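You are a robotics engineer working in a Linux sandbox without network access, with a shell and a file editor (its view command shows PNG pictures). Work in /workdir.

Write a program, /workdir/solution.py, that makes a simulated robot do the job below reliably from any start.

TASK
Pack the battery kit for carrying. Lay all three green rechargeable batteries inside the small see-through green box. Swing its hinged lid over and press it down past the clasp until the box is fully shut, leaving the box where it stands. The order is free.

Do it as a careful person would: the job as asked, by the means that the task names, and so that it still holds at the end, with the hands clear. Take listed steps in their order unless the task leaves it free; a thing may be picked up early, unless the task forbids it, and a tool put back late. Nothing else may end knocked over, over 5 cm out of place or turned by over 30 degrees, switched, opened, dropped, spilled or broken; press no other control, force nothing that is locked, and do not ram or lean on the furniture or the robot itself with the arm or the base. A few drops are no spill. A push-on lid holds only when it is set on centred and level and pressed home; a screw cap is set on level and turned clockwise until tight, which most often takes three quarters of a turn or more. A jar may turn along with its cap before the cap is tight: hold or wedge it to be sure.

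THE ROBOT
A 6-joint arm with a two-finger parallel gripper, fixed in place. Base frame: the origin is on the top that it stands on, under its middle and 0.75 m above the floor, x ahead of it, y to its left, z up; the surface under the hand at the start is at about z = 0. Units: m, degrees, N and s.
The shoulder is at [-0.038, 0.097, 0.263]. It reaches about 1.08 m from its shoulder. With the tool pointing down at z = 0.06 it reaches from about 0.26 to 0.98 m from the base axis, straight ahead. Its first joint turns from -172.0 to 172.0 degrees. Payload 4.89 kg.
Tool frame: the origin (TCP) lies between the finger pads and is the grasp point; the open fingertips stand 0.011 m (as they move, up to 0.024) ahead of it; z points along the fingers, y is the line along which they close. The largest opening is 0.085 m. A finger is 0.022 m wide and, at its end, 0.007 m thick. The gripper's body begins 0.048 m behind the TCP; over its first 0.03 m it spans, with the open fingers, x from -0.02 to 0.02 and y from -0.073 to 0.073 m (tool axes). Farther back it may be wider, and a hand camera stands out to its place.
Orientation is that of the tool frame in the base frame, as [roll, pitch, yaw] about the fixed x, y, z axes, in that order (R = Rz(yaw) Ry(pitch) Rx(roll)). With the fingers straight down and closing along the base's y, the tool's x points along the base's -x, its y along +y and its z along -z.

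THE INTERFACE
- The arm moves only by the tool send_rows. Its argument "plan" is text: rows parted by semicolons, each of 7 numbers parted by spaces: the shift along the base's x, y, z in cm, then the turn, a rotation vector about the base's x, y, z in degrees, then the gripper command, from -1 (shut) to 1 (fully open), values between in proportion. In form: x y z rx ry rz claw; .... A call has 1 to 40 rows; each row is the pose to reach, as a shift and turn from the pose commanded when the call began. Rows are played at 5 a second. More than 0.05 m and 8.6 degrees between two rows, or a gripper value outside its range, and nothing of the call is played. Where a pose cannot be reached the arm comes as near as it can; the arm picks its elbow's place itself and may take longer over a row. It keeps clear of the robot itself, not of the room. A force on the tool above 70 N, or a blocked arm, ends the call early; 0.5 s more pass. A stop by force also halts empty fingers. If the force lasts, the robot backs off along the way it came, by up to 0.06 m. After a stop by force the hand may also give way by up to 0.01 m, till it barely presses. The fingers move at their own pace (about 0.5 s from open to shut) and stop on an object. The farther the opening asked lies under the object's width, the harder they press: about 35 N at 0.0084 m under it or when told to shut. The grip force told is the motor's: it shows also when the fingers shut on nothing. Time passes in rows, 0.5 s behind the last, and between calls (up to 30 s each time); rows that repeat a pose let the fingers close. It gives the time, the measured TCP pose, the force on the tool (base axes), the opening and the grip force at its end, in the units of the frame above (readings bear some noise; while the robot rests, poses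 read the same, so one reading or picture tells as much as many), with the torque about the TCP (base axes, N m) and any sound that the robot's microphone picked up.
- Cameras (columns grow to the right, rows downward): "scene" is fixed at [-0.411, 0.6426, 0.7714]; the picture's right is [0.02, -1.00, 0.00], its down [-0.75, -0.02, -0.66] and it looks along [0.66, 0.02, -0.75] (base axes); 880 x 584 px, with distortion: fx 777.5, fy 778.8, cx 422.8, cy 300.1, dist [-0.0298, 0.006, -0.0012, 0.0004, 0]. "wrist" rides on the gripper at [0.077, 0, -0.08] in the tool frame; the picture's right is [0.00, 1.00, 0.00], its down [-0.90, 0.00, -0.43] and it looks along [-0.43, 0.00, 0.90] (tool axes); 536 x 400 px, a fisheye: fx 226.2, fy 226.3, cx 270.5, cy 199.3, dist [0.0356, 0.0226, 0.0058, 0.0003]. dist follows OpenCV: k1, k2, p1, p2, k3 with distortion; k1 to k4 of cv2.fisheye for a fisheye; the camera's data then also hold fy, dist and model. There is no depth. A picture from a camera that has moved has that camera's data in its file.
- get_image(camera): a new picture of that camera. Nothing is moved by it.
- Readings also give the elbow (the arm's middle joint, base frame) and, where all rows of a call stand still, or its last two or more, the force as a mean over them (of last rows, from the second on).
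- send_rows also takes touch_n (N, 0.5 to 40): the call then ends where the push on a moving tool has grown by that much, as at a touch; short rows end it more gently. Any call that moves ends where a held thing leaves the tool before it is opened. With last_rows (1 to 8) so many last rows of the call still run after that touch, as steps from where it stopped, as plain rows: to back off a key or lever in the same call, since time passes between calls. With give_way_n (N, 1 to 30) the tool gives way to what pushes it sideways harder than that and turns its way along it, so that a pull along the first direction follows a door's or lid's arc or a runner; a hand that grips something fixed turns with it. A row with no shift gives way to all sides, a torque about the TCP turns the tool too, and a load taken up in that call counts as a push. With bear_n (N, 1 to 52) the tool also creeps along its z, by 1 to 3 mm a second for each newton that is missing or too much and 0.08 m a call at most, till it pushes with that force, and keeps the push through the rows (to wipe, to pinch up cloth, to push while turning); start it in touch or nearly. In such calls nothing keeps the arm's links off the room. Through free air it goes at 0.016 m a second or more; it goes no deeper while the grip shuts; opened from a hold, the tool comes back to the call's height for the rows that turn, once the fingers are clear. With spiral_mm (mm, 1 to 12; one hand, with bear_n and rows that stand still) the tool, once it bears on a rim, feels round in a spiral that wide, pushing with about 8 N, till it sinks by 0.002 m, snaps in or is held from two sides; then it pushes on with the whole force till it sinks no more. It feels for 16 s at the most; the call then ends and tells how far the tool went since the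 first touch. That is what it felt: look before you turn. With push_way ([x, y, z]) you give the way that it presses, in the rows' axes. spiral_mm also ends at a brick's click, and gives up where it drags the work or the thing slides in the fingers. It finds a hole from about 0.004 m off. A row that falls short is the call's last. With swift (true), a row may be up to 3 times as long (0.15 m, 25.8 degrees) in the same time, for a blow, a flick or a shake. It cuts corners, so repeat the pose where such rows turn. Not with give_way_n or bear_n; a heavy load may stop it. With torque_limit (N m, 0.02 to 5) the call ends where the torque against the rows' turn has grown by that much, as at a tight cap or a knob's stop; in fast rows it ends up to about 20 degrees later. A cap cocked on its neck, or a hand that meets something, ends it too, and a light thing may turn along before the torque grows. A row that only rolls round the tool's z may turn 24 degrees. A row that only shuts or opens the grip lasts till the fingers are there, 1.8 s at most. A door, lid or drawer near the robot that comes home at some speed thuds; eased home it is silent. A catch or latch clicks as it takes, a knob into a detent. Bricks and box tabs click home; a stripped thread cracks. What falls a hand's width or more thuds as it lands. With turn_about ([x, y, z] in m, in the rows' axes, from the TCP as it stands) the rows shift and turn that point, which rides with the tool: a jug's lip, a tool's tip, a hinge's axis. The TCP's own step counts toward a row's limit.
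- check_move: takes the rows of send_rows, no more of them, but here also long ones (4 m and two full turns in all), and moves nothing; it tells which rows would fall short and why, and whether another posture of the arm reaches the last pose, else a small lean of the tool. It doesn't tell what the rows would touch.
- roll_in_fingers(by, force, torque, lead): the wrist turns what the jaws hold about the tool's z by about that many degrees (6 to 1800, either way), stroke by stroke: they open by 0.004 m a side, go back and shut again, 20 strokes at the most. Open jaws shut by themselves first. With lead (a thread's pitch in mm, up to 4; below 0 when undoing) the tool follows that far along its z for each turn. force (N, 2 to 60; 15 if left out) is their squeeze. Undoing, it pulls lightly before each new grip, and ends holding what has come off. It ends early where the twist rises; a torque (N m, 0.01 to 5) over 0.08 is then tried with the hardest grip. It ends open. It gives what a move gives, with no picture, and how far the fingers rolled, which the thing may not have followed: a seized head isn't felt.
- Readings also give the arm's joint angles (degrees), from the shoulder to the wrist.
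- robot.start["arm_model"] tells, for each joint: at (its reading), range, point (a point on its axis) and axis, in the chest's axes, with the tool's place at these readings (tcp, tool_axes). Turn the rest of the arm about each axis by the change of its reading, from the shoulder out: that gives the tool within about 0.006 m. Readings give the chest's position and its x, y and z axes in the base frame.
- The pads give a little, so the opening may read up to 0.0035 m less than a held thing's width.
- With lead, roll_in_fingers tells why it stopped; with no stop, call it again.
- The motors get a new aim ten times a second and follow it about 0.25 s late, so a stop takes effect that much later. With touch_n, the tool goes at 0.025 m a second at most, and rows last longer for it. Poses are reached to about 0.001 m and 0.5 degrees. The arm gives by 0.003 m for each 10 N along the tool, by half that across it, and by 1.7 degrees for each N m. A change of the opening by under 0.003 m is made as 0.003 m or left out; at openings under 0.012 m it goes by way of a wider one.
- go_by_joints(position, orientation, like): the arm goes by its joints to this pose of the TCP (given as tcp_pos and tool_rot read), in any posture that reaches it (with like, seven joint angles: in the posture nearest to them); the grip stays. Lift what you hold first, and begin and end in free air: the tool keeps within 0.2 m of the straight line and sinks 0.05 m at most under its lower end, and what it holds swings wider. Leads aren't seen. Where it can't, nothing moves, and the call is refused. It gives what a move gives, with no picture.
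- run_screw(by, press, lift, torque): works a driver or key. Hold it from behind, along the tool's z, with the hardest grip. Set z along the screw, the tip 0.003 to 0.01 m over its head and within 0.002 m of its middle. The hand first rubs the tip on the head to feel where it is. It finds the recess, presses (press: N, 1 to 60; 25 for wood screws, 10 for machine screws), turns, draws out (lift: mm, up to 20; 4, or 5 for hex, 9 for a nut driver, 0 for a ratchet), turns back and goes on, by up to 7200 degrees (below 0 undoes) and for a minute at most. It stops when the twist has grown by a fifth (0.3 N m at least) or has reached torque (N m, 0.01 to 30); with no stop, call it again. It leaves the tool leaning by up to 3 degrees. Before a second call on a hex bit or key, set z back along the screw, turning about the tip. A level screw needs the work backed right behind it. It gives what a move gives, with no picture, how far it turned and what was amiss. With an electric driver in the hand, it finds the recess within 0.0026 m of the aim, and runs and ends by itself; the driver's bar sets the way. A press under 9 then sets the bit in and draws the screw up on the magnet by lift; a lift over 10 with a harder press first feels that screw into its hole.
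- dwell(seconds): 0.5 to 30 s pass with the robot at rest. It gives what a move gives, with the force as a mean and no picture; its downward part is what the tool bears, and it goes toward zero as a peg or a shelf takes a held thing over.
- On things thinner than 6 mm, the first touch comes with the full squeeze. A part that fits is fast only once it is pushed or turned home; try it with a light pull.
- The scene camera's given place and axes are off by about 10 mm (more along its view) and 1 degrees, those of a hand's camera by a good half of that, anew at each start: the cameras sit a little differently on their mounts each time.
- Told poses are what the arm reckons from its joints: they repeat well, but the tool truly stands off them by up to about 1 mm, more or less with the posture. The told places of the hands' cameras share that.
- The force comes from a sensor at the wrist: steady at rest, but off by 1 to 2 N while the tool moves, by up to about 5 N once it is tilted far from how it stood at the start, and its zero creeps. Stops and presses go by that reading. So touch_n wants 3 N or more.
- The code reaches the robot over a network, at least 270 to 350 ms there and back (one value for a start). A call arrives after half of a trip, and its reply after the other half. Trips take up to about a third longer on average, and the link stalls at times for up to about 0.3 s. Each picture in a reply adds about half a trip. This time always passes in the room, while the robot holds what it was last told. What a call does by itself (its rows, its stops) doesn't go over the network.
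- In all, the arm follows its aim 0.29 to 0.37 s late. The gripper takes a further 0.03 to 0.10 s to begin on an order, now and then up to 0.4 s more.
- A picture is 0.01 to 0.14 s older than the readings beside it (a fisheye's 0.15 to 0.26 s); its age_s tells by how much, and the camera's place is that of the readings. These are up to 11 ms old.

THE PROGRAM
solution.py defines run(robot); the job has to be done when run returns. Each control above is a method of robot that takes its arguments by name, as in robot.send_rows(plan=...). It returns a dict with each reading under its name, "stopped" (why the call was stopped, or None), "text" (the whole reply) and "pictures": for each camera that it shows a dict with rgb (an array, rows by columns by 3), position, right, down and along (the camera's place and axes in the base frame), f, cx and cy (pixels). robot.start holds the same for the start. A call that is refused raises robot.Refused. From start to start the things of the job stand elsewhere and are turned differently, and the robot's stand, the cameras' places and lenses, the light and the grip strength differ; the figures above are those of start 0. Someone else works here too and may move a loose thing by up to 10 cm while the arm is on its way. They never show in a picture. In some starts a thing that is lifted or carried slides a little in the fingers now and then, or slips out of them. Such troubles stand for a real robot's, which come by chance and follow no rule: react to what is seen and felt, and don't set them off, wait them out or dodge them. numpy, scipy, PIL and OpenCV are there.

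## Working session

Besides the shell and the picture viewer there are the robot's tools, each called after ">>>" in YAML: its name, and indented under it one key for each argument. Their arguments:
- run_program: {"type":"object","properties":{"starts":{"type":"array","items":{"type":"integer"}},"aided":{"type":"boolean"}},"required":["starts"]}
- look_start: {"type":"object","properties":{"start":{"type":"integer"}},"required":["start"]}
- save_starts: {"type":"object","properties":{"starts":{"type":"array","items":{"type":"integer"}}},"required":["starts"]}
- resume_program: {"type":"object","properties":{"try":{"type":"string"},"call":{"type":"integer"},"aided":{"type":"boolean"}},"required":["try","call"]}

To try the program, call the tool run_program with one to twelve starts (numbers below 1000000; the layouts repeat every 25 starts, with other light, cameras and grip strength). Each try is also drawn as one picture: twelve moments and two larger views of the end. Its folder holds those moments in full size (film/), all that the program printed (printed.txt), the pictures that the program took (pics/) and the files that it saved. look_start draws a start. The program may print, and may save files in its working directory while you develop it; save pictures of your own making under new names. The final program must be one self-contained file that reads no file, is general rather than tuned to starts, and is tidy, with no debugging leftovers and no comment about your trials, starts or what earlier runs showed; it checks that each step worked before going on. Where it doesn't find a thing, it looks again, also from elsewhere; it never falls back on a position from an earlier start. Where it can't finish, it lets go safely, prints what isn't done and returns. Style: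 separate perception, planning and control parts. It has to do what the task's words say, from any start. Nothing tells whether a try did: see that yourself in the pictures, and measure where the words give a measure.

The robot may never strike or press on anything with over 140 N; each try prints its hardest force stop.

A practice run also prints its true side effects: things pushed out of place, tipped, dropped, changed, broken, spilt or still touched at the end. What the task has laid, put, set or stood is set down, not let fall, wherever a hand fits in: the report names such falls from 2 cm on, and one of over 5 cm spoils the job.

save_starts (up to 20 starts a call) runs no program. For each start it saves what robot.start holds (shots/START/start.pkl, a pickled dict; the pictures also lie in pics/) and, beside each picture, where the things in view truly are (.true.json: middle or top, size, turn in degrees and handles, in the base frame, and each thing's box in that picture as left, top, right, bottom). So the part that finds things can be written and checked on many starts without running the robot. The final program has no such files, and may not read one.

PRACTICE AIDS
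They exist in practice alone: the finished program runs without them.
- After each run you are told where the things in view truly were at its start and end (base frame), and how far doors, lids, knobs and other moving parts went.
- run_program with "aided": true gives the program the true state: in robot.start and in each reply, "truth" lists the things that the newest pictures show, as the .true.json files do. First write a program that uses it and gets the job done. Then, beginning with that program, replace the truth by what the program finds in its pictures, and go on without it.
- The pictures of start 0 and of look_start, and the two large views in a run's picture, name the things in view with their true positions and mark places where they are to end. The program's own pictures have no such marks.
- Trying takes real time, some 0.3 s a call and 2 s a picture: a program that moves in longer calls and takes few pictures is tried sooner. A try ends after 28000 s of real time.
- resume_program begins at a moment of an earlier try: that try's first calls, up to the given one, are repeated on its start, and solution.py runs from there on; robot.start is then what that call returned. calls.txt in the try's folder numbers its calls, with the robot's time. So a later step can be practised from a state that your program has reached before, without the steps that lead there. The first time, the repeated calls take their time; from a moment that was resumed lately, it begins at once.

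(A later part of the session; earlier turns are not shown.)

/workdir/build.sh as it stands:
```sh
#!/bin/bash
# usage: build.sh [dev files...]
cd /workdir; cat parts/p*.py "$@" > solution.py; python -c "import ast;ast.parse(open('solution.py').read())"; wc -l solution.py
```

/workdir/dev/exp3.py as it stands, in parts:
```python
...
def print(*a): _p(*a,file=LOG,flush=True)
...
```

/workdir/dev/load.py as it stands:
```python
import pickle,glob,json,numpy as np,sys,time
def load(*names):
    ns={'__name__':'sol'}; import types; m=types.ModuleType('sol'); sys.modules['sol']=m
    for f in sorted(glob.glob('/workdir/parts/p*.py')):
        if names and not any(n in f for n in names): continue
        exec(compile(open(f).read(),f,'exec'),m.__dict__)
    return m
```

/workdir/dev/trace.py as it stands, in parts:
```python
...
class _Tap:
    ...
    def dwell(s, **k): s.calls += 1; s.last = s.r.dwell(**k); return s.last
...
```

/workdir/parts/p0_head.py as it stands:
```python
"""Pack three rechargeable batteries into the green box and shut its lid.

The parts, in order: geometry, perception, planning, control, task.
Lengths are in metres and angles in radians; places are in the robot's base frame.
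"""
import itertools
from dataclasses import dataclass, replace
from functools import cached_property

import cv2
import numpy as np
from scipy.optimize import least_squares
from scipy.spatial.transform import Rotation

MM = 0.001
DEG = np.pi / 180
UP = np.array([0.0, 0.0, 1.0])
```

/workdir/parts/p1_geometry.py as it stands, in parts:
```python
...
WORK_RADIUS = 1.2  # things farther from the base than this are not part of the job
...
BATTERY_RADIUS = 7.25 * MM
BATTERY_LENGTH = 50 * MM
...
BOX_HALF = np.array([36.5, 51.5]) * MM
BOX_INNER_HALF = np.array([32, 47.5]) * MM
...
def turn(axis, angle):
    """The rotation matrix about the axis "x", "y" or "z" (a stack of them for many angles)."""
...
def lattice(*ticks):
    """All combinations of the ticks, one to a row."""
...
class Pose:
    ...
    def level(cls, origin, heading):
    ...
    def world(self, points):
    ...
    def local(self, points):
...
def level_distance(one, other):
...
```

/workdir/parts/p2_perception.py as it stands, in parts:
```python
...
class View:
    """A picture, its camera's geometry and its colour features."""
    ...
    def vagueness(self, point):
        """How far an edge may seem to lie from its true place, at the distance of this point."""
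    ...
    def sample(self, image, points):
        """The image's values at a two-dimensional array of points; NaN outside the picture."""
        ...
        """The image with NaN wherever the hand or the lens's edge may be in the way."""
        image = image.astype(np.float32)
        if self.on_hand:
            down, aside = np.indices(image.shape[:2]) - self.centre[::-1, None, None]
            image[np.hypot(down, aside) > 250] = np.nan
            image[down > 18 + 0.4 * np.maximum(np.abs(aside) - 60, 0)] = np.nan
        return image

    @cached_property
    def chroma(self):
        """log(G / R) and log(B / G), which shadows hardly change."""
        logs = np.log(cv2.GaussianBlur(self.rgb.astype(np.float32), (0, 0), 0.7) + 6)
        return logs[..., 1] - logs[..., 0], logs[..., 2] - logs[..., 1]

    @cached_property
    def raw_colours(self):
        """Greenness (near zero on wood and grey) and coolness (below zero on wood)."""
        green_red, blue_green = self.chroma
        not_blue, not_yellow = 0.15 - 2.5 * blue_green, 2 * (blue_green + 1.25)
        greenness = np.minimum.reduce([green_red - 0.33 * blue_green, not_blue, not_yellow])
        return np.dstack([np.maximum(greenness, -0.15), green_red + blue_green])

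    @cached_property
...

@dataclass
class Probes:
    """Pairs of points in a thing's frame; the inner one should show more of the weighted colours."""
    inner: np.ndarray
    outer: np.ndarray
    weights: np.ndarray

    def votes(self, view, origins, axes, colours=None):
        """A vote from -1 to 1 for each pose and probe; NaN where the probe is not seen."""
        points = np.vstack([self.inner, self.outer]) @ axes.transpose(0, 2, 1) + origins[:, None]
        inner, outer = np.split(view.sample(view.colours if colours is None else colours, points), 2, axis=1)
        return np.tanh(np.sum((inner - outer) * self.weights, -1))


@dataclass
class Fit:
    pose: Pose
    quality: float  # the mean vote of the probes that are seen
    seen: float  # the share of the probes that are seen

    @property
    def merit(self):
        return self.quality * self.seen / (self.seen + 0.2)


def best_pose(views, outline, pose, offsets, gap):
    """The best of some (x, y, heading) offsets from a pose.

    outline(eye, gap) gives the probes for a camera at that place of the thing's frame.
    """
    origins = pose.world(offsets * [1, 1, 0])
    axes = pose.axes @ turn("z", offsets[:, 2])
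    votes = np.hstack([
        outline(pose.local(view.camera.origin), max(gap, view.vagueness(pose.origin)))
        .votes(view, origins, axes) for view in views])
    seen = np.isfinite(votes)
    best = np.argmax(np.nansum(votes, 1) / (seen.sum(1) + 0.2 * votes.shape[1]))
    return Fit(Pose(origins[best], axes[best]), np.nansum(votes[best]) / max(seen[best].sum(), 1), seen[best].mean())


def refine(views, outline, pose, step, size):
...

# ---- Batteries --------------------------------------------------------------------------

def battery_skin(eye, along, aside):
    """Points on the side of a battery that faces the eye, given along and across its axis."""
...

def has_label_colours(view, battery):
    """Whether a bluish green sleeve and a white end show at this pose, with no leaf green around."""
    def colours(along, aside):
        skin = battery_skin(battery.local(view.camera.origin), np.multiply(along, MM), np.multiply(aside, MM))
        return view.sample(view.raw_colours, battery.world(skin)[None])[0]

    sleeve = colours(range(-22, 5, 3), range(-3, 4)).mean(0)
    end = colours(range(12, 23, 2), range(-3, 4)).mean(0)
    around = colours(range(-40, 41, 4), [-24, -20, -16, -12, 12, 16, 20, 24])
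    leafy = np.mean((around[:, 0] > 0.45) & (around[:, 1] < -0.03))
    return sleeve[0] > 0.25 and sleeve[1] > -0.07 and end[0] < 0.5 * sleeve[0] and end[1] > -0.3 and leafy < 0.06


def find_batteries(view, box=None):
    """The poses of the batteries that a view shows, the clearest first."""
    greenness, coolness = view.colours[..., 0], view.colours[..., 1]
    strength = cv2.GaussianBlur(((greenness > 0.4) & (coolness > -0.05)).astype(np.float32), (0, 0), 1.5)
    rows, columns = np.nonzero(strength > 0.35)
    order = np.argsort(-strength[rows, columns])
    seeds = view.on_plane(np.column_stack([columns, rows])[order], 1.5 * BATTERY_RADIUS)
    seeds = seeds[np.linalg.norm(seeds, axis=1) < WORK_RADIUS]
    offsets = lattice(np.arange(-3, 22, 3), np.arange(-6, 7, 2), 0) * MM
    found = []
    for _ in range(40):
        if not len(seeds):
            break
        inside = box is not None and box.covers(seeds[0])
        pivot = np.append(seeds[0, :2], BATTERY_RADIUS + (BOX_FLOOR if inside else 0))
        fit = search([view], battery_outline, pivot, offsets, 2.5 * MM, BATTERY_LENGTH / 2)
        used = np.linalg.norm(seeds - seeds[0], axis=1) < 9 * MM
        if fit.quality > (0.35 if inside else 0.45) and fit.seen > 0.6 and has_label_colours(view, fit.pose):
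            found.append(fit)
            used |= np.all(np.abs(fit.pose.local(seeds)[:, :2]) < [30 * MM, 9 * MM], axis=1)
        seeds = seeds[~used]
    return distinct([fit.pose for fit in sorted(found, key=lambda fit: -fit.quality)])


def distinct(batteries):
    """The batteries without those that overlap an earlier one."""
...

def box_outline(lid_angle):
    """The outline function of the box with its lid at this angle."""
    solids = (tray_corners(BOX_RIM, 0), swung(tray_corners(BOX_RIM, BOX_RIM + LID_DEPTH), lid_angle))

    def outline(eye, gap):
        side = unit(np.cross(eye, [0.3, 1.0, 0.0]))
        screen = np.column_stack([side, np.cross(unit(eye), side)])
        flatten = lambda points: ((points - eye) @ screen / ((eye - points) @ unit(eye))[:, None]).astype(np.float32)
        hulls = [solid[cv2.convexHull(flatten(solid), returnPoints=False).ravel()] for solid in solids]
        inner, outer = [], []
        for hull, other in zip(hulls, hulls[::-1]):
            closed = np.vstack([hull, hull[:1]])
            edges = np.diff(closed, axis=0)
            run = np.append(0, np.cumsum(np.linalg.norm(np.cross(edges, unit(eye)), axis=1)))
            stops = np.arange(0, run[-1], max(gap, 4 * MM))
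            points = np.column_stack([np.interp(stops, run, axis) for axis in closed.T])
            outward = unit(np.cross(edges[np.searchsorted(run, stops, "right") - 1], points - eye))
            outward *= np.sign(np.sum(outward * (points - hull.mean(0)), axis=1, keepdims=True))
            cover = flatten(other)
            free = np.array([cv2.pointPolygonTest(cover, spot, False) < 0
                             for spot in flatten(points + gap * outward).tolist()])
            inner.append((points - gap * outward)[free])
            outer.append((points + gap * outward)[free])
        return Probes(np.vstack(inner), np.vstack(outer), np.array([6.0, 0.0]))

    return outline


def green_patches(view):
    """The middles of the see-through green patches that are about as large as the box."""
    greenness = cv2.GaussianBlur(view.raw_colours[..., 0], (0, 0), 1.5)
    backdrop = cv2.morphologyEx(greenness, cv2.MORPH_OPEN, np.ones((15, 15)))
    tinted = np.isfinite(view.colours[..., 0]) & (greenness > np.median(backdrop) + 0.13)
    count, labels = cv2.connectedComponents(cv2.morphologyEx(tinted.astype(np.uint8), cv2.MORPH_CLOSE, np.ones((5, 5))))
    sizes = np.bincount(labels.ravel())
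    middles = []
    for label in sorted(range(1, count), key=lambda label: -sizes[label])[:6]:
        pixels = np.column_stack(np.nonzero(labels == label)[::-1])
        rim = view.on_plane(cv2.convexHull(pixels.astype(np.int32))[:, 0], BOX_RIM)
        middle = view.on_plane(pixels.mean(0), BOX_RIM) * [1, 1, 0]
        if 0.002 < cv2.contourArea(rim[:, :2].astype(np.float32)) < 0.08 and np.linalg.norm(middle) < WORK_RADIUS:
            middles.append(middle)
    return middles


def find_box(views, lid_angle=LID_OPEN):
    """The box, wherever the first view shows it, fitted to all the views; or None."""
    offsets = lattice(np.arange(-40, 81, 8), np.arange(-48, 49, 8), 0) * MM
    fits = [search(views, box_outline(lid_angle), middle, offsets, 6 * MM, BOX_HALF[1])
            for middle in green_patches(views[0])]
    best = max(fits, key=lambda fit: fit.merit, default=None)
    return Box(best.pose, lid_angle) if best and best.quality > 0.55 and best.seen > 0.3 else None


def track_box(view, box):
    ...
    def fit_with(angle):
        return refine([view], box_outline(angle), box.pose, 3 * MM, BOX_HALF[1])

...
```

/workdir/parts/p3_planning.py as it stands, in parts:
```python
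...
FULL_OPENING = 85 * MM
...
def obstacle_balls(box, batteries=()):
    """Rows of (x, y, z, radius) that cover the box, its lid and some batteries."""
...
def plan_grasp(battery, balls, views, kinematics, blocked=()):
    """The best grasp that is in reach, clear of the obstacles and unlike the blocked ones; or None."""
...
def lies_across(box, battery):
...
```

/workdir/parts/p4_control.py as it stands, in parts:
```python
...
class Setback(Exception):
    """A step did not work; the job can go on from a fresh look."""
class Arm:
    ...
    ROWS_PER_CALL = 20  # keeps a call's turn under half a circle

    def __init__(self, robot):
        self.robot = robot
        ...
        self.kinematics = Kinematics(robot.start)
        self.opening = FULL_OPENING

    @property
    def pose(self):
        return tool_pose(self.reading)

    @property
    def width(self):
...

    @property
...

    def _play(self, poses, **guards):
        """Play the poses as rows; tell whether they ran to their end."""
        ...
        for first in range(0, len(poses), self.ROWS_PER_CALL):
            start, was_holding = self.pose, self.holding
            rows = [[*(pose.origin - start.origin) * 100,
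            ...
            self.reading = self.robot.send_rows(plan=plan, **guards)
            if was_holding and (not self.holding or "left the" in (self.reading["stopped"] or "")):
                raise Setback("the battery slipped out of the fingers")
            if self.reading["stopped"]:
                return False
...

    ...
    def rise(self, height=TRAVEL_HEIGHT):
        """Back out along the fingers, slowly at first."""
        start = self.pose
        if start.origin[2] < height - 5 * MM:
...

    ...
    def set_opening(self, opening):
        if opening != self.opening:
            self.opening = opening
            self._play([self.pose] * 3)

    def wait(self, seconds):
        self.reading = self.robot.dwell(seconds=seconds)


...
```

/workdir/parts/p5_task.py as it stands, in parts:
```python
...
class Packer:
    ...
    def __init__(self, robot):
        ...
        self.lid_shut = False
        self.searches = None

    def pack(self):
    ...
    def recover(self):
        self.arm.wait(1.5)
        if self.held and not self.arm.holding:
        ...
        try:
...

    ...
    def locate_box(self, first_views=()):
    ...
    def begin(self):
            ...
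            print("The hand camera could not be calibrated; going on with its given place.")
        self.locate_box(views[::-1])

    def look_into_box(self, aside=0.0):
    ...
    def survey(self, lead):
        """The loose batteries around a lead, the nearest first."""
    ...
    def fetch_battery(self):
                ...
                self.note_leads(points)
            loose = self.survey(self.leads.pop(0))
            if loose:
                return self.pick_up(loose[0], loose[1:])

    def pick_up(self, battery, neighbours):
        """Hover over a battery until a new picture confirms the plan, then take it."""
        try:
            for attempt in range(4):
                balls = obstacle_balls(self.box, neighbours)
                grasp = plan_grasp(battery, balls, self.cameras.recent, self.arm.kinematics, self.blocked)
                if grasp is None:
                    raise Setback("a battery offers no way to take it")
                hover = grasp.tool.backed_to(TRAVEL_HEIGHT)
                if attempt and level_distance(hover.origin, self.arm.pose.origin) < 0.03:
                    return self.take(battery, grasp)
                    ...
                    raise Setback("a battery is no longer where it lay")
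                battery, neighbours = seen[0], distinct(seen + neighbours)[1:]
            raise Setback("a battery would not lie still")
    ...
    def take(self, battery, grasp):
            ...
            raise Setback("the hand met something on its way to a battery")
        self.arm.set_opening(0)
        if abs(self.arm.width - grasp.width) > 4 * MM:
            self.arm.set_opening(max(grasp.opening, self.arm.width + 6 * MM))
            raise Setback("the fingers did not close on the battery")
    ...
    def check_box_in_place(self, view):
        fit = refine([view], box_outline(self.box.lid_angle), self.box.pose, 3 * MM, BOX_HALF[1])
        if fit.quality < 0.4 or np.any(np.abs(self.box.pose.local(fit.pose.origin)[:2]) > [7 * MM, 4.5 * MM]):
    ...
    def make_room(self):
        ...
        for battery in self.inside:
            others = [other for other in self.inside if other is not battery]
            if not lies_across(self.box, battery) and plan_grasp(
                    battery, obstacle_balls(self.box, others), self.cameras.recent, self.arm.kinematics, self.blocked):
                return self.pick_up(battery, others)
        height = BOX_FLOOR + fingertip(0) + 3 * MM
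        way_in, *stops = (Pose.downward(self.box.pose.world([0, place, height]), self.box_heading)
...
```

View /workdir/out/a.png

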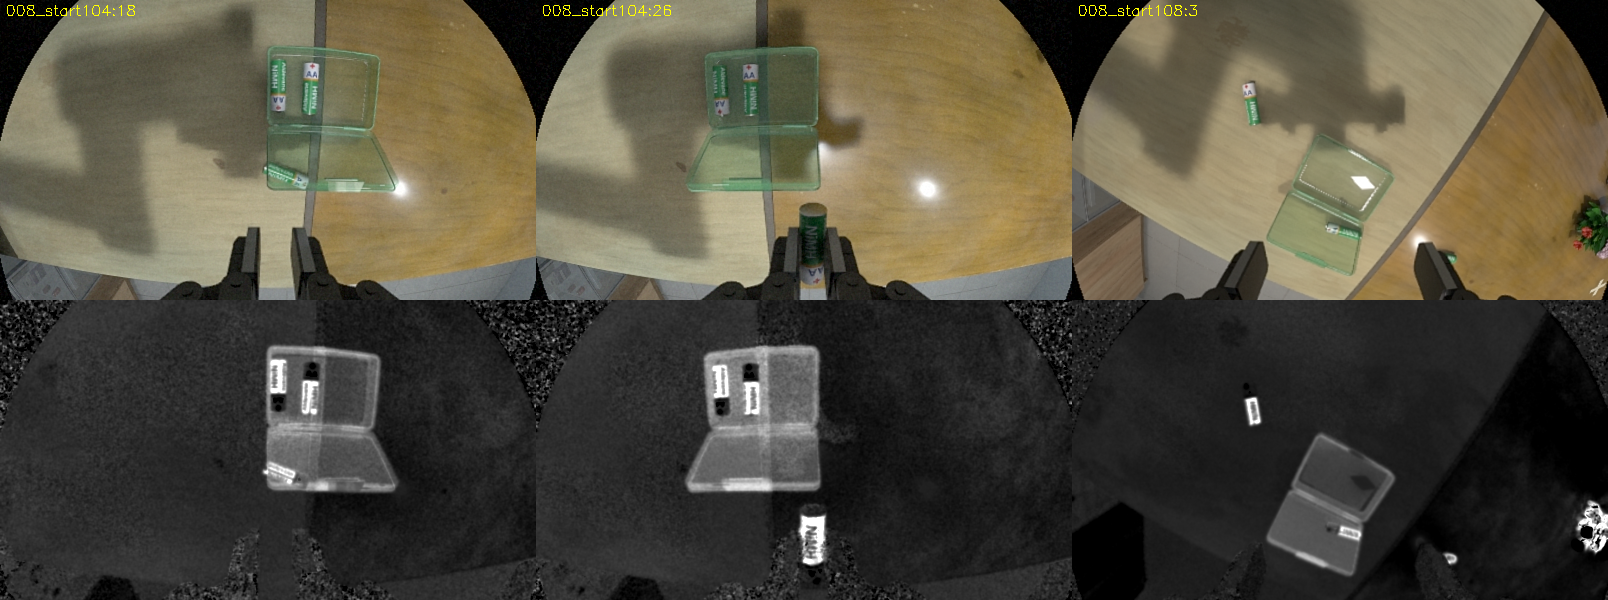

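```bash
cd /workdir; python - <<'EOF'
p='parts/p2_perception.py'; s=open(p).read()
a=s.index("def best_pose("); b=s.index("# ---- Batteries")
s=s[:a]+'''@dataclass
class Shape:
    """What is fitted: a thing that stands level, at some place and heading."""
    outline: Callable  # (eye, gap) -> the probes for a camera at that place of the thing's frame
    size: float  # from its middle to its ends
    possible: Callable = None  # (origins, axes) -> which of these poses it can have

    def best_of(self, views, pose, offsets, gap):
        """The best fit among some (x, y, heading) offsets from a pose."""
        origins = pose.world(offsets * [1, 1, 0])
        axes = pose.axes @ turn("z", offsets[:, 2])
        votes = np.hstack([
            self.outline(pose.local(view.camera.origin), max(gap, view.vagueness(pose.origin)))
            .votes(view, origins, axes) for view in views])
        seen = np.isfinite(votes)
        sums = np.nansum(votes, 1)
        if self.possible:
            sums = np.where(self.possible(origins, axes), sums, -votes.shape[1])
        best = np.argmax(sums / (seen.sum(1) + 0.2 * votes.shape[1]))
        return Fit(Pose(origins[best], axes[best]), sums[best] / max(seen[best].sum(), 1), seen[best].mean())

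    def refine(self, views, pose, step):
        """Home in on the best pose nearby, in ever smaller steps."""
        offsets = lattice(*[np.arange(-2, 3)] * 3) * [1, 1, 1 / self.size]
        while True:
            fit = self.best_of(views, pose, offsets * step, 1.5 * step)
            if step < 0.4 * MM:
                return fit
            pose, step = fit.pose, step / 2

    def search(self, views, pivot, offsets, step):
        """Try all headings round a pivot, with these offsets each, and refine the three best peaks."""
        rough = [self.best_of(views, Pose.level(pivot, heading), offsets, 1.5 * step)
                 for heading in np.arange(0, 360, 15) * DEG]
        peaks = [fit for index, fit in enumerate(rough)
                 if fit.merit >= max(rough[index - 1].merit, rough[(index + 1) % len(rough)].merit)]
        peaks.sort(key=lambda fit: -fit.merit)
        return max((self.refine(views, fit.pose, step / 2) for fit in peaks[:3]), key=lambda fit: fit.merit)


'''+s[b:]
s=s.replace('''def find_batteries(view, box=None):''','''def battery_shape(box):
    """A battery that may lie in the box or beside it, but not through its walls."""
    def possible(origins, axes):
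        along = np.linspace(-1, 1, 5)[:, None] * (BATTERY_LENGTH / 2 - BATTERY_RADIUS)
        places = np.abs(box.pose.local(origins[:, None] + along * axes[:, None, :, 0])[..., :2])
        room = BATTERY_RADIUS - 2 * MM
        return np.all(places < BOX_INNER_HALF - room, (1, 2)) | np.all(np.any(places > BOX_HALF + room / 2, 2), 1)

    return Shape(battery_outline, BATTERY_LENGTH / 2, possible if box else None)


def find_batteries(view, box=None):''')
s=s.replace("fit = search([view], battery_outline, pivot, offsets, 2.5 * MM, BATTERY_LENGTH / 2)","fit = battery_shape(box).search([view], pivot, offsets, 2.5 * MM)")
s=s.replace("((greenness > 0.4) & (coolness > -0.05))","((greenness > (0.5 if view.on_hand else 0.4)) & (coolness > -0.03))")
s=s.replace('''def box_outline(lid_angle):
    """The outline function of the box with its lid at this angle."""''','''def box_shape(lid_angle):
    """The box with its lid at this angle, probed across its silhouette."""''')
s=s.replace("    return outline\n","    return Shape(outline, BOX_HALF[1])\n")
s=s.replace('''    fits = [search(views, box_outline(lid_angle), middle, offsets, 6 * MM, BOX_HALF[1])
            for middle in green_patches(views[0])]
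''','''    fits = [box_shape(lid_angle).search(views, middle, offsets, 6 * MM) for middle in green_patches(views[0])]
''')
s=s.replace("return refine([view], box_outline(angle), box.pose, 3 * MM, BOX_HALF[1])","return box_shape(angle).refine([view], box.pose, 3 * MM)")
s=s.replace('''        if 0.002 < cv2.contourArea(rim[:, :2].astype(np.float32)) < 0.08 and np.linalg.norm(middle) < WORK_RADIUS:
''','''        sized = 0.002 < cv2.contourArea(rim[:, :2].astype(np.float32)) < 0.08
        if sized and np.linalg.norm(middle) < WORK_RADIUS and view.leafy[labels == label].mean() < 0.1:
''')
s=s.replace('''    @cached_property
    def wood(self):''','''    @cached_property
    def leafy(self):
        """One where the picture shows a strong yellowish green, as neither box nor label has it."""
        return ((self.raw_colours[..., 0] > 0.45) & (self.raw_colours[..., 1] < -0.03)).astype(np.float32)

    @cached_property
    def wood(self):''')
a=s.index("def has_label_colours"); b=s.index("def battery_shape")
s=s[:a]+'''def has_label_colours(view, battery):
    """Whether a bluish green sleeve and a white end show at this pose, with no leaves around."""
    def mean_of(image, along, aside):
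        skin = battery_skin(battery.local(view.camera.origin), np.multiply(along, MM), np.multiply(aside, MM))
        return np.nan_to_num(view.sample(image, battery.world(skin)[None])[0]).mean(0)

    sleeve = mean_of(view.raw_colours, range(-22, 5, 3), range(-3, 4))
    end = mean_of(view.raw_colours, range(12, 23, 2), range(-3, 4))
    leaves = mean_of(view.leafy, range(-40, 41, 4), [-24, -20, -16, -12, 12, 16, 20, 24])
    return sleeve[0] > 0.25 and sleeve[1] > -0.07 and end[0] < 0.5 * sleeve[0] and end[1] > -0.3 and leaves < 0.06


'''+s[b:]
open(p,'w').write(s)
p='parts/p0_head.py'; s=open(p).read()
s=s.replace("from functools import cached_property\n","from functools import cached_property\nfrom typing import Callable\n"); open(p,'w').write(s)
p='parts/p5_task.py'; s=open(p).read()
s=s.replace("refine([view], box_outline(self.box.lid_angle), self.box.pose, 3 * MM, BOX_HALF[1])","box_shape(self.box.lid_angle).refine([view], self.box.pose, 3 * MM)"); open(p,'w').write(s)
EOF
cat > dev/t6.py <<'EOF'
from load import *
import re
S=load()
def views(run):
    log=open(run+'/log.txt').read(); m=np.array(re.search(r'calibrate_mount -> \[(.*?)\]',log).group(1).split(),float)/1000
    return [S.View(list(pickle.load(open(f,'rb'))['pictures'].values())[0],m if 'wrist' in f else np.zeros(6)) for f in sorted(glob.glob(run+'/*.pkl'))]
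if __name__=='__main__':
    V=views('runs/008_start108')
    offsets = S.lattice(np.arange(-40, 81, 8), np.arange(-48, 49, 8), 0) * S.MM
    for v in V:
        for m in S.green_patches(v):
            f=S.box_shape(S.LID_OPEN).search([v],m,offsets,0.006); print(m.round(3),f.pose.origin.round(4),round(f.quality,2),round(f.seen,2))
    V=views('runs/008_start104'); box=S.find_box([V[17]])
    for i in (17,18,19,20,21,22,23,24,25,26,29,30):
        if i==29: box=S.find_box([V[29]])
        t=time.time(); print(i,[(box.pose.local(b.origin)[:2]*1000).round(1).tolist() for b in S.find_batteries(V[i],box)],round(time.time()-t,2))
EOF
python dev/t6.py
```

```text
[0.598 0.071 0.   ] [0.5994 0.1027 0.    ] 0.8 1.0
[0.6   0.079 0.   ] [0.5998 0.1025 0.    ] 0.82 0.76
[0.6   0.069 0.   ] [0.5993 0.1025 0.    ] 0.83 0.97
[0.589 0.086 0.   ] [0.5996 0.1029 0.    ] 0.72 0.58
17 [[0.6, 41.2], [0.1, 11.5]] 0.35
18 [[0.7, 41.4], [-0.5, 11.2], [-90.6, 30.9]] 0.18
19 [[-1.6, 11.7], [-90.7, 32.8], [-0.0, 40.8]] 0.41
20 [[-91.4, 31.4], [-1.5, 42.0]] 0.33
21 [[0.3, 41.1], [-0.2, 11.3]] 0.25
22 [[-0.4, 11.0], [-166.8, 49.2], [1.2, 39.4]] 0.28
23 [[-0.5, 10.4], [-167.1, 48.5], [0.7, 41.6]] 0.45
24 [[0.3, 40.9], [-0.3, 11.1]] 0.31
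25 [[-0.4, 11.0], [0.5, 41.3]] 0.15
26 [[0.1, 41.7], [-0.1, 10.8]] 0.38
29 [[0.5, -9.1], [-0.7, 28.2], [0.4, 41.5]] 0.31
30 [[0.6, -9.0], [0.8, 41.5], [-0.4, 28.3]] 0.35
```

```bash
cd /workdir; python - <<'EOF'
p='parts/p4_control.py'; s=open(p).read()
s=s.replace('''        self.opening = FULL_OPENING

''','''        self.opening = FULL_OPENING
        self.holding = False

''')
s=s.replace('''    @property
    def holding(self):
        return self.opening == 0 and self.width > BATTERY_RADIUS

''','')
s=s.replace("start, was_holding = self.pose, self.holding","start = self.pose")
s=s.replace('''            if was_holding and (not self.holding or "left the" in (self.reading["stopped"] or "")):
                raise Setback("the battery slipped out of the fingers")
''','''            if self.holding and self.width < BATTERY_RADIUS:
                self.holding = False
                raise Setback("the battery slipped out of the fingers")
''')
s=s.replace('''        if opening != self.opening:
            self.opening = opening
            self._play([self.pose] * 3)

    def wait(self, seconds):
        self.reading = self.robot.dwell(seconds=seconds)
''','''        self.holding = False
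        if opening != self.opening:
            self.opening = opening
            self._play([self.pose] * 2)

    def grip(self, width):
        """Shut the fingers; tell whether they hold something of this width."""
        self.set_opening(0)
        self.holding = abs(self.width - width) < 4 * MM
        return self.holding

    def settle(self):
        """Let the fingers and anything that fell come to rest."""
        self.reading = self.robot.dwell(seconds=1.5)
        self.holding = self.holding and self.width > BATTERY_RADIUS
''')
open(p,'w').write(s)
p='parts/p5_task.py'; s=open(p).read()
s=s.replace("self.arm.wait(1.5)","self.arm.settle()")
s=s.replace('''        self.arm.set_opening(0)
        if abs(self.arm.width - grasp.width) > 4 * MM:
''','''        if not self.arm.grip(grasp.width):
''')
s=s.replace("        self.locate_box(views[::-1])\n","        self.box = find_box(views) or self.box\n")
s=s.replace('''            loose = self.survey(self.leads.pop(0))
            if loose:
                return self.pick_up(loose[0], loose[1:])
''','''            loose = self.survey(self.leads.pop(0))
            if loose:
                break
        self.leads = [lead for lead in self.leads if all(level_distance(lead, other.origin) > 0.045 for other in loose)]
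        near = [battery for battery in loose if level_distance(battery.origin, loose[0].origin) < 0.1]
        plans = [self.grasp_for(battery, loose) for battery in near]
        easiest = near[np.argmin([plan.cost if plan else np.inf for plan in plans])]
        self.leads += [battery.origin for battery in loose if battery is not easiest]
        self.pick_up(easiest, loose)

    def grasp_for(self, battery, batteries):
        balls = obstacle_balls(self.box, [other for other in batteries if other is not battery])
        return plan_grasp(battery, balls, self.cameras.recent, self.arm.kinematics, self.blocked)
''')
s=s.replace('''    def pick_up(self, battery, neighbours):''','''    def pick_up(self, battery, batteries):''')
s=s.replace('''                balls = obstacle_balls(self.box, neighbours)
                grasp = plan_grasp(battery, balls, self.cameras.recent, self.arm.kinematics, self.blocked)
''','''                grasp = self.grasp_for(battery, batteries)
''')
s=s.replace("battery, neighbours = seen[0], distinct(seen + neighbours)[1:]","battery, batteries = seen[0], distinct(seen + [other for other in batteries if other is not battery])")
s=s.replace('''            others = [other for other in self.inside if other is not battery]
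            if not lies_across(self.box, battery) and plan_grasp(
                    battery, obstacle_balls(self.box, others), self.cameras.recent, self.arm.kinematics, self.blocked):
                return self.pick_up(battery, others)
''','''            if not lies_across(self.box, battery) and self.grasp_for(battery, self.inside):
                return self.pick_up(battery, self.inside)
''')
s=s.replace("        self.searches = None\n","")
open(p,'w').write(s)
EOF
./build.sh dev/trace.py; wc -l parts/*
```

```text
1349 solution.py
   18 parts/p0_head.py
  121 parts/p1_geometry.py
  418 parts/p2_perception.py
  287 parts/p3_planning.py
  119 parts/p4_control.py
  344 parts/p5_task.py
 1307 total
```

>>> run_program:
  starts: [133,127,115,114,111]

```text
start 133: the program ran to its end; ended at 222 s after 110 calls; force stops 0; side effects: none; picture: runs/009_start133/film.png
truly, at the start (base frame, m): rechargeable battery middle [0.799, 0.066, 0.007], turned -167.0 degrees; green box top [0.6, 0.103, 0.002], turned -180.0 degrees; rechargeable battery middle [0.463, 0.133, 0.007], turned 125.0 degrees; rechargeable battery middle [0.638, 0.036, 0.007], turned -171.0 degrees; green box lid middle [0.6, 0.045, 0.055], turned to 115.0 degrees (shut 0.0, open 115.0); green box middle [0.6, 0.103, 0.011], turned -180.0 degrees
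truly, at the end (base frame, m): rechargeable battery middle [0.559, 0.102, 0.009], turned 90.0 degrees; green box top [0.6, 0.103, 0.002], turned -180.0 degrees; rechargeable battery middle [0.618, 0.102, 0.009], turned 90.0 degrees; rechargeable battery middle [0.588, 0.102, 0.009], turned 90.0 degrees; green box lid middle [0.6, 0.106, 0.028], turned to -0.0 degrees (shut 0.0, open 115.0); green box middle [0.6, 0.103, 0.011], turned -180.0 degrees; test button middle [0.33, 0.253, 0.021], slid to -0.0 (shut 0.0, open 0.003); battery tester middle [0.33, 0.293, 0.016], turned 0.0 degrees
truly, parts that move: green box lid turns from 0 (shut) to 115 (open) degrees: 115 at the start, -0 to 115 on the way, -0 at the end; test button slides from 0 (shut) to 3 (open) mm: -0 at the start, -0 to -0 on the way, -0 at the end; tester spring slides from 0 (shut) to 3 (open) mm: -0 at the start, -0 to -0 on the way, -0 at the end; tester needle turns from 0 (shut) to 85 (open) degrees: 0 at the start, 0 to 0 on the way, 0 at the end
Done: the three batteries lie in the box, and its lid is shut.

start 127: the program ran to its end; ended at 269 s after 128 calls; force stops 0; side effects: none; picture: runs/009_start127/film.png
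truly, at the start (base frame, m): rechargeable battery middle [0.623, -0.454, 0.007], turned 79.0 degrees; green box top [0.586, -0.373, 0.002], turned 135.0 degrees; rechargeable battery middle [0.741, -0.261, 0.007], turned -1.0 degrees; rechargeable battery middle [0.2, -0.315, 0.007], turned -109.0 degrees; green box lid middle [0.545, -0.414, 0.055], turned to 115.0 degrees (shut 0.0, open 115.0); test button middle [0.501, -0.076, 0.021], slid to -0.0 (shut 0.0, open 0.003); charger switch middle [0.393, 0.173, 0.03], slid to 0.0 (shut 0.0, open 0.014); screwdriver middle [0.358, -0.016, 0.008], turned -25.0 degrees; battery tester middle [0.529, -0.048, 0.016], turned -45.0 degrees; battery charger middle [0.431, 0.177, 0.02], turned -45.0 degrees; battery charger cord middle [0.537, 0.314, 0.016]; battery charger plug middle [0.6, 0.374, 0.11], turned -45.0 degrees; duster middle [0.148, 0.191, 0.003], its own corners [[0.041, 0.176, 0.001], [0.046, 0.172, 0.003], [0.048, 0.176, 0.004], [0.048, 0.18, 0.007]], 27% lying open
truly, at the end (base frame, m): rechargeable battery middle [0.555, -0.345, 0.009], turned 45.0 degrees; green box top [0.586, -0.373, 0.002], turned 135.0 degrees; rechargeable battery middle [0.599, -0.388, 0.009], turned -135.0 degrees; rechargeable battery middle [0.577, -0.366, 0.009], turned -135.0 degrees; green box lid middle [0.588, -0.371, 0.028], turned to -0.0 degrees (shut 0.0, open 115.0); green box middle [0.586, -0.373, 0.011], turned 135.0 degrees; test button middle [0.501, -0.076, 0.021], slid to -0.0 (shut 0.0, open 0.003); battery tester middle [0.529, -0.048, 0.016], turned -45.0 degrees
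truly, parts that move: green box lid turns from 0 (shut) to 115 (open) degrees: 115 at the start, -0 to 115 on the way, -0 at the end; test button slides from 0 (shut) to 3 (open) mm: -0 at the start, -0 to -0 on the way, -0 at the end; charger switch slides from 0 (shut) to 14 (open) mm: 0 at the start, 0 to 0 on the way, 0 at the end; tester spring slides from 0 (shut) to 3 (open) mm: -0 at the start, -0 to -0 on the way, -0 at the end; tester needle turns from 0 (shut) to 85 (open) degrees: 0 at the start, 0 to 0 on the way, 0 at the end
Trying again: a move fell short.
Backing out: a move fell short.
Trying again: a move fell short.
Backing out: a move fell short.
Trying again: a move fell short.
Backing out: a move fell short.
Trying again: a move fell short.
Backing out: a move fell short.
Trying again: a move fell short.
Backing out: a move fell short.
Trying again: a move fell short.
Backing out: a move fell short.
Trying again: a move fell short.
Backing out: a move fell short.
Trying again: a move fell short.
Backing out: a move fell short.
Done: the three batteries lie in the box, and its lid is shut.

start 115: the program ran to its end; ended at 177 s after 89 calls; force stops 0; side effects: none; picture: runs/009_start115/film.png
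truly, at the start (base frame, m): rechargeable battery middle [0.983, 0.059, 0.007], turned -57.0 degrees; green box top [0.6, -0.031, 0.002], turned -180.0 degrees; rechargeable battery middle [0.449, 0.062, 0.007], turned 90.0 degrees; rechargeable battery middle [0.339, 0.031, 0.007], turned -167.0 degrees; green box lid middle [0.6, -0.089, 0.055], turned to 115.0 degrees (shut 0.0, open 115.0); battery charger middle [0.18, 0.43, 0.02], turned 0.0 degrees; charger switch middle [0.156, 0.4, 0.03], slid to 0.0 (shut 0.0, open 0.014); front charger spring middle [0.155, 0.426, 0.033], slid to -0.0 (shut 0.0, open 0.003); battery tester middle [0.33, 0.159, 0.016], turned 0.0 degrees; back charger spring middle [0.155, 0.462, 0.033], slid to -0.0 (shut 0.0, open 0.003); test button middle [0.33, 0.119, 0.021], slid to -0.0 (shut 0.0, open 0.003); battery charger cord middle [0.158, 0.602, 0.016]; battery charger plug middle [0.16, 0.688, 0.11], turned 0.0 degrees
truly, at the end (base frame, m): rechargeable battery middle [0.559, -0.033, 0.009], turned -90.0 degrees; green box top [0.6, -0.031, 0.002], turned -180.0 degrees; rechargeable battery middle [0.59, -0.032, 0.009], turned -90.0 degrees; rechargeable battery middle [0.621, -0.032, 0.009], turned 90.0 degrees; green box lid middle [0.6, -0.028, 0.028], turned to -0.0 degrees (shut 0.0, open 115.0); green box middle [0.6, -0.031, 0.011], turned -180.0 degrees; test button middle [0.33, 0.119, 0.021], slid to -0.0 (shut 0.0, open 0.003); battery tester middle [0.33, 0.159, 0.016], turned 0.0 degrees
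truly, parts that move: green box lid turns from 0 (shut) to 115 (open) degrees: 115 at the start, -0 to 115 on the way, -0 at the end; charger switch slides from 0 (shut) to 14 (open) mm: 0 at the start, 0 to 0 on the way, 0 at the end; front charger spring slides from 0 (shut) to 3 (open) mm: -0 at the start, -0 to -0 on the way, -0 at the end; back charger spring slides from 0 (shut) to 3 (open) mm: -0 at the start, -0 to -0 on the way, -0 at the end; test button slides from 0 (shut) to 3 (open) mm: -0 at the start, -0 to -0 on the way, -0 at the end; tester spring slides from 0 (shut) to 3 (open) mm: -0 at the start, -0 to -0 on the way, -0 at the end; tester needle turns from 0 (shut) to 85 (open) degrees: 0 at the start, 0 to 0 on the way, 0 at the end
Done: the three batteries lie in the box, and its lid is shut.

start 114: the program ran to its end; ended at 184 s after 90 calls; force stops 0; side effects: none; picture: runs/009_start114/film.png
truly, at the start (base frame, m): rechargeable battery middle [0.846, -0.185, 0.007], turned -63.0 degrees; green box top [0.584, -0.264, 0.002], turned 135.0 degrees; rechargeable battery middle [0.741, -0.172, 0.007], turned 11.0 degrees; rechargeable battery middle [0.562, -0.009, 0.007], turned 99.0 degrees; green box lid middle [0.543, -0.305, 0.055], turned to 115.0 degrees (shut 0.0, open 115.0)
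truly, at the end (base frame, m): rechargeable battery middle [0.555, -0.236, 0.009], turned -135.0 degrees; green box top [0.585, -0.265, 0.002], turned 135.0 degrees; rechargeable battery middle [0.596, -0.279, 0.009], turned -134.0 degrees; rechargeable battery middle [0.576, -0.257, 0.009], turned 46.0 degrees; green box lid middle [0.587, -0.263, 0.028], turned to -0.0 degrees (shut 0.0, open 115.0); green box middle [0.585, -0.264, 0.011], turned 135.0 degrees; test button middle [0.499, 0.033, 0.021], slid to -0.0 (shut 0.0, open 0.003); battery tester middle [0.527, 0.061, 0.016], turned -45.0 degrees
truly, parts that move: green box lid turns from 0 (shut) to 115 (open) degrees: 115 at the start, -0 to 115 on the way, -0 at the end; test button slides from 0 (shut) to 3 (open) mm: -0 at the start, -0 to -0 on the way, -0 at the end; tester spring slides from 0 (shut) to 3 (open) mm: -0 at the start, -0 to -0 on the way, -0 at the end; tester needle turns from 0 (shut) to 85 (open) degrees: 0 at the start, 0 to 0 on the way, 0 at the end; charger switch slides from 0 (shut) to 14 (open) mm: 0 at the start, 0 to 0 on the way, 0 at the end; front charger spring slides from 0 (shut) to 3 (open) mm: -0 at the start, -0 to -0 on the way, -0 at the end; back charger spring slides from 0 (shut) to 3 (open) mm: -0 at the start, -0 to -0 on the way, -0 at the end
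Done: the three batteries lie in the box, and its lid is shut.

start 111: the program ran to its end; ended at 194 s after 90 calls; force stops 0; side effects: none; picture: runs/009_start111/film.png
truly, at the start (base frame, m): rechargeable battery middle [0.556, 0.146, 0.007], turned -157.0 degrees; green box top [0.489, 0.43, 0.002], turned 45.0 degrees; rechargeable battery middle [0.75, 0.442, 0.007], turned 129.0 degrees; rechargeable battery middle [0.731, 0.639, 0.007], turned -80.0 degrees; green box lid middle [0.448, 0.471, 0.055], turned to 115.0 degrees (shut 0.0, open 115.0); green box middle [0.49, 0.43, 0.011], turned 45.0 degrees
truly, at the end (base frame, m): rechargeable battery middle [0.516, 0.462, 0.009], turned -42.0 degrees; green box top [0.49, 0.431, 0.002], turned 45.0 degrees; rechargeable battery middle [0.476, 0.418, 0.009], turned 135.0 degrees; rechargeable battery middle [0.495, 0.44, 0.009], turned -44.0 degrees; green box lid middle [0.493, 0.429, 0.028], turned to -0.0 degrees (shut 0.0, open 115.0); green box middle [0.491, 0.431, 0.011], turned 45.0 degrees; test button middle [0.786, 0.515, 0.021], slid to -0.0 (shut 0.0, open 0.003); battery tester middle [0.814, 0.487, 0.016], turned -135.0 degrees
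truly, parts that move: green box lid turns from 0 (shut) to 115 (open) degrees: 115 at the start, -0 to 115 on the way, -0 at the end; test button slides from 0 (shut) to 3 (open) mm: -0 at the start, -0 to -0 on the way, -0 at the end; tester spring slides from 0 (shut) to 3 (open) mm: -0 at the start, -0 to -0 on the way, -0 at the end; charger switch slides from 0 (shut) to 14 (open) mm: 0 at the start, 0 to 0 on the way, 0 at the end; tester needle turns from 0 (shut) to 85 (open) degrees: 0 at the start, 0 to 0 on the way, 0 at the end; front charger spring slides from 0 (shut) to 3 (open) mm: -0 at the start, -0 to -0 on the way, -0 at the end; back charger spring slides from 0 (shut) to 3 (open) mm: -0 at the start, -0 to -0 on the way, -0 at the end
Done: the three batteries lie in the box, and its lid is shut.
```

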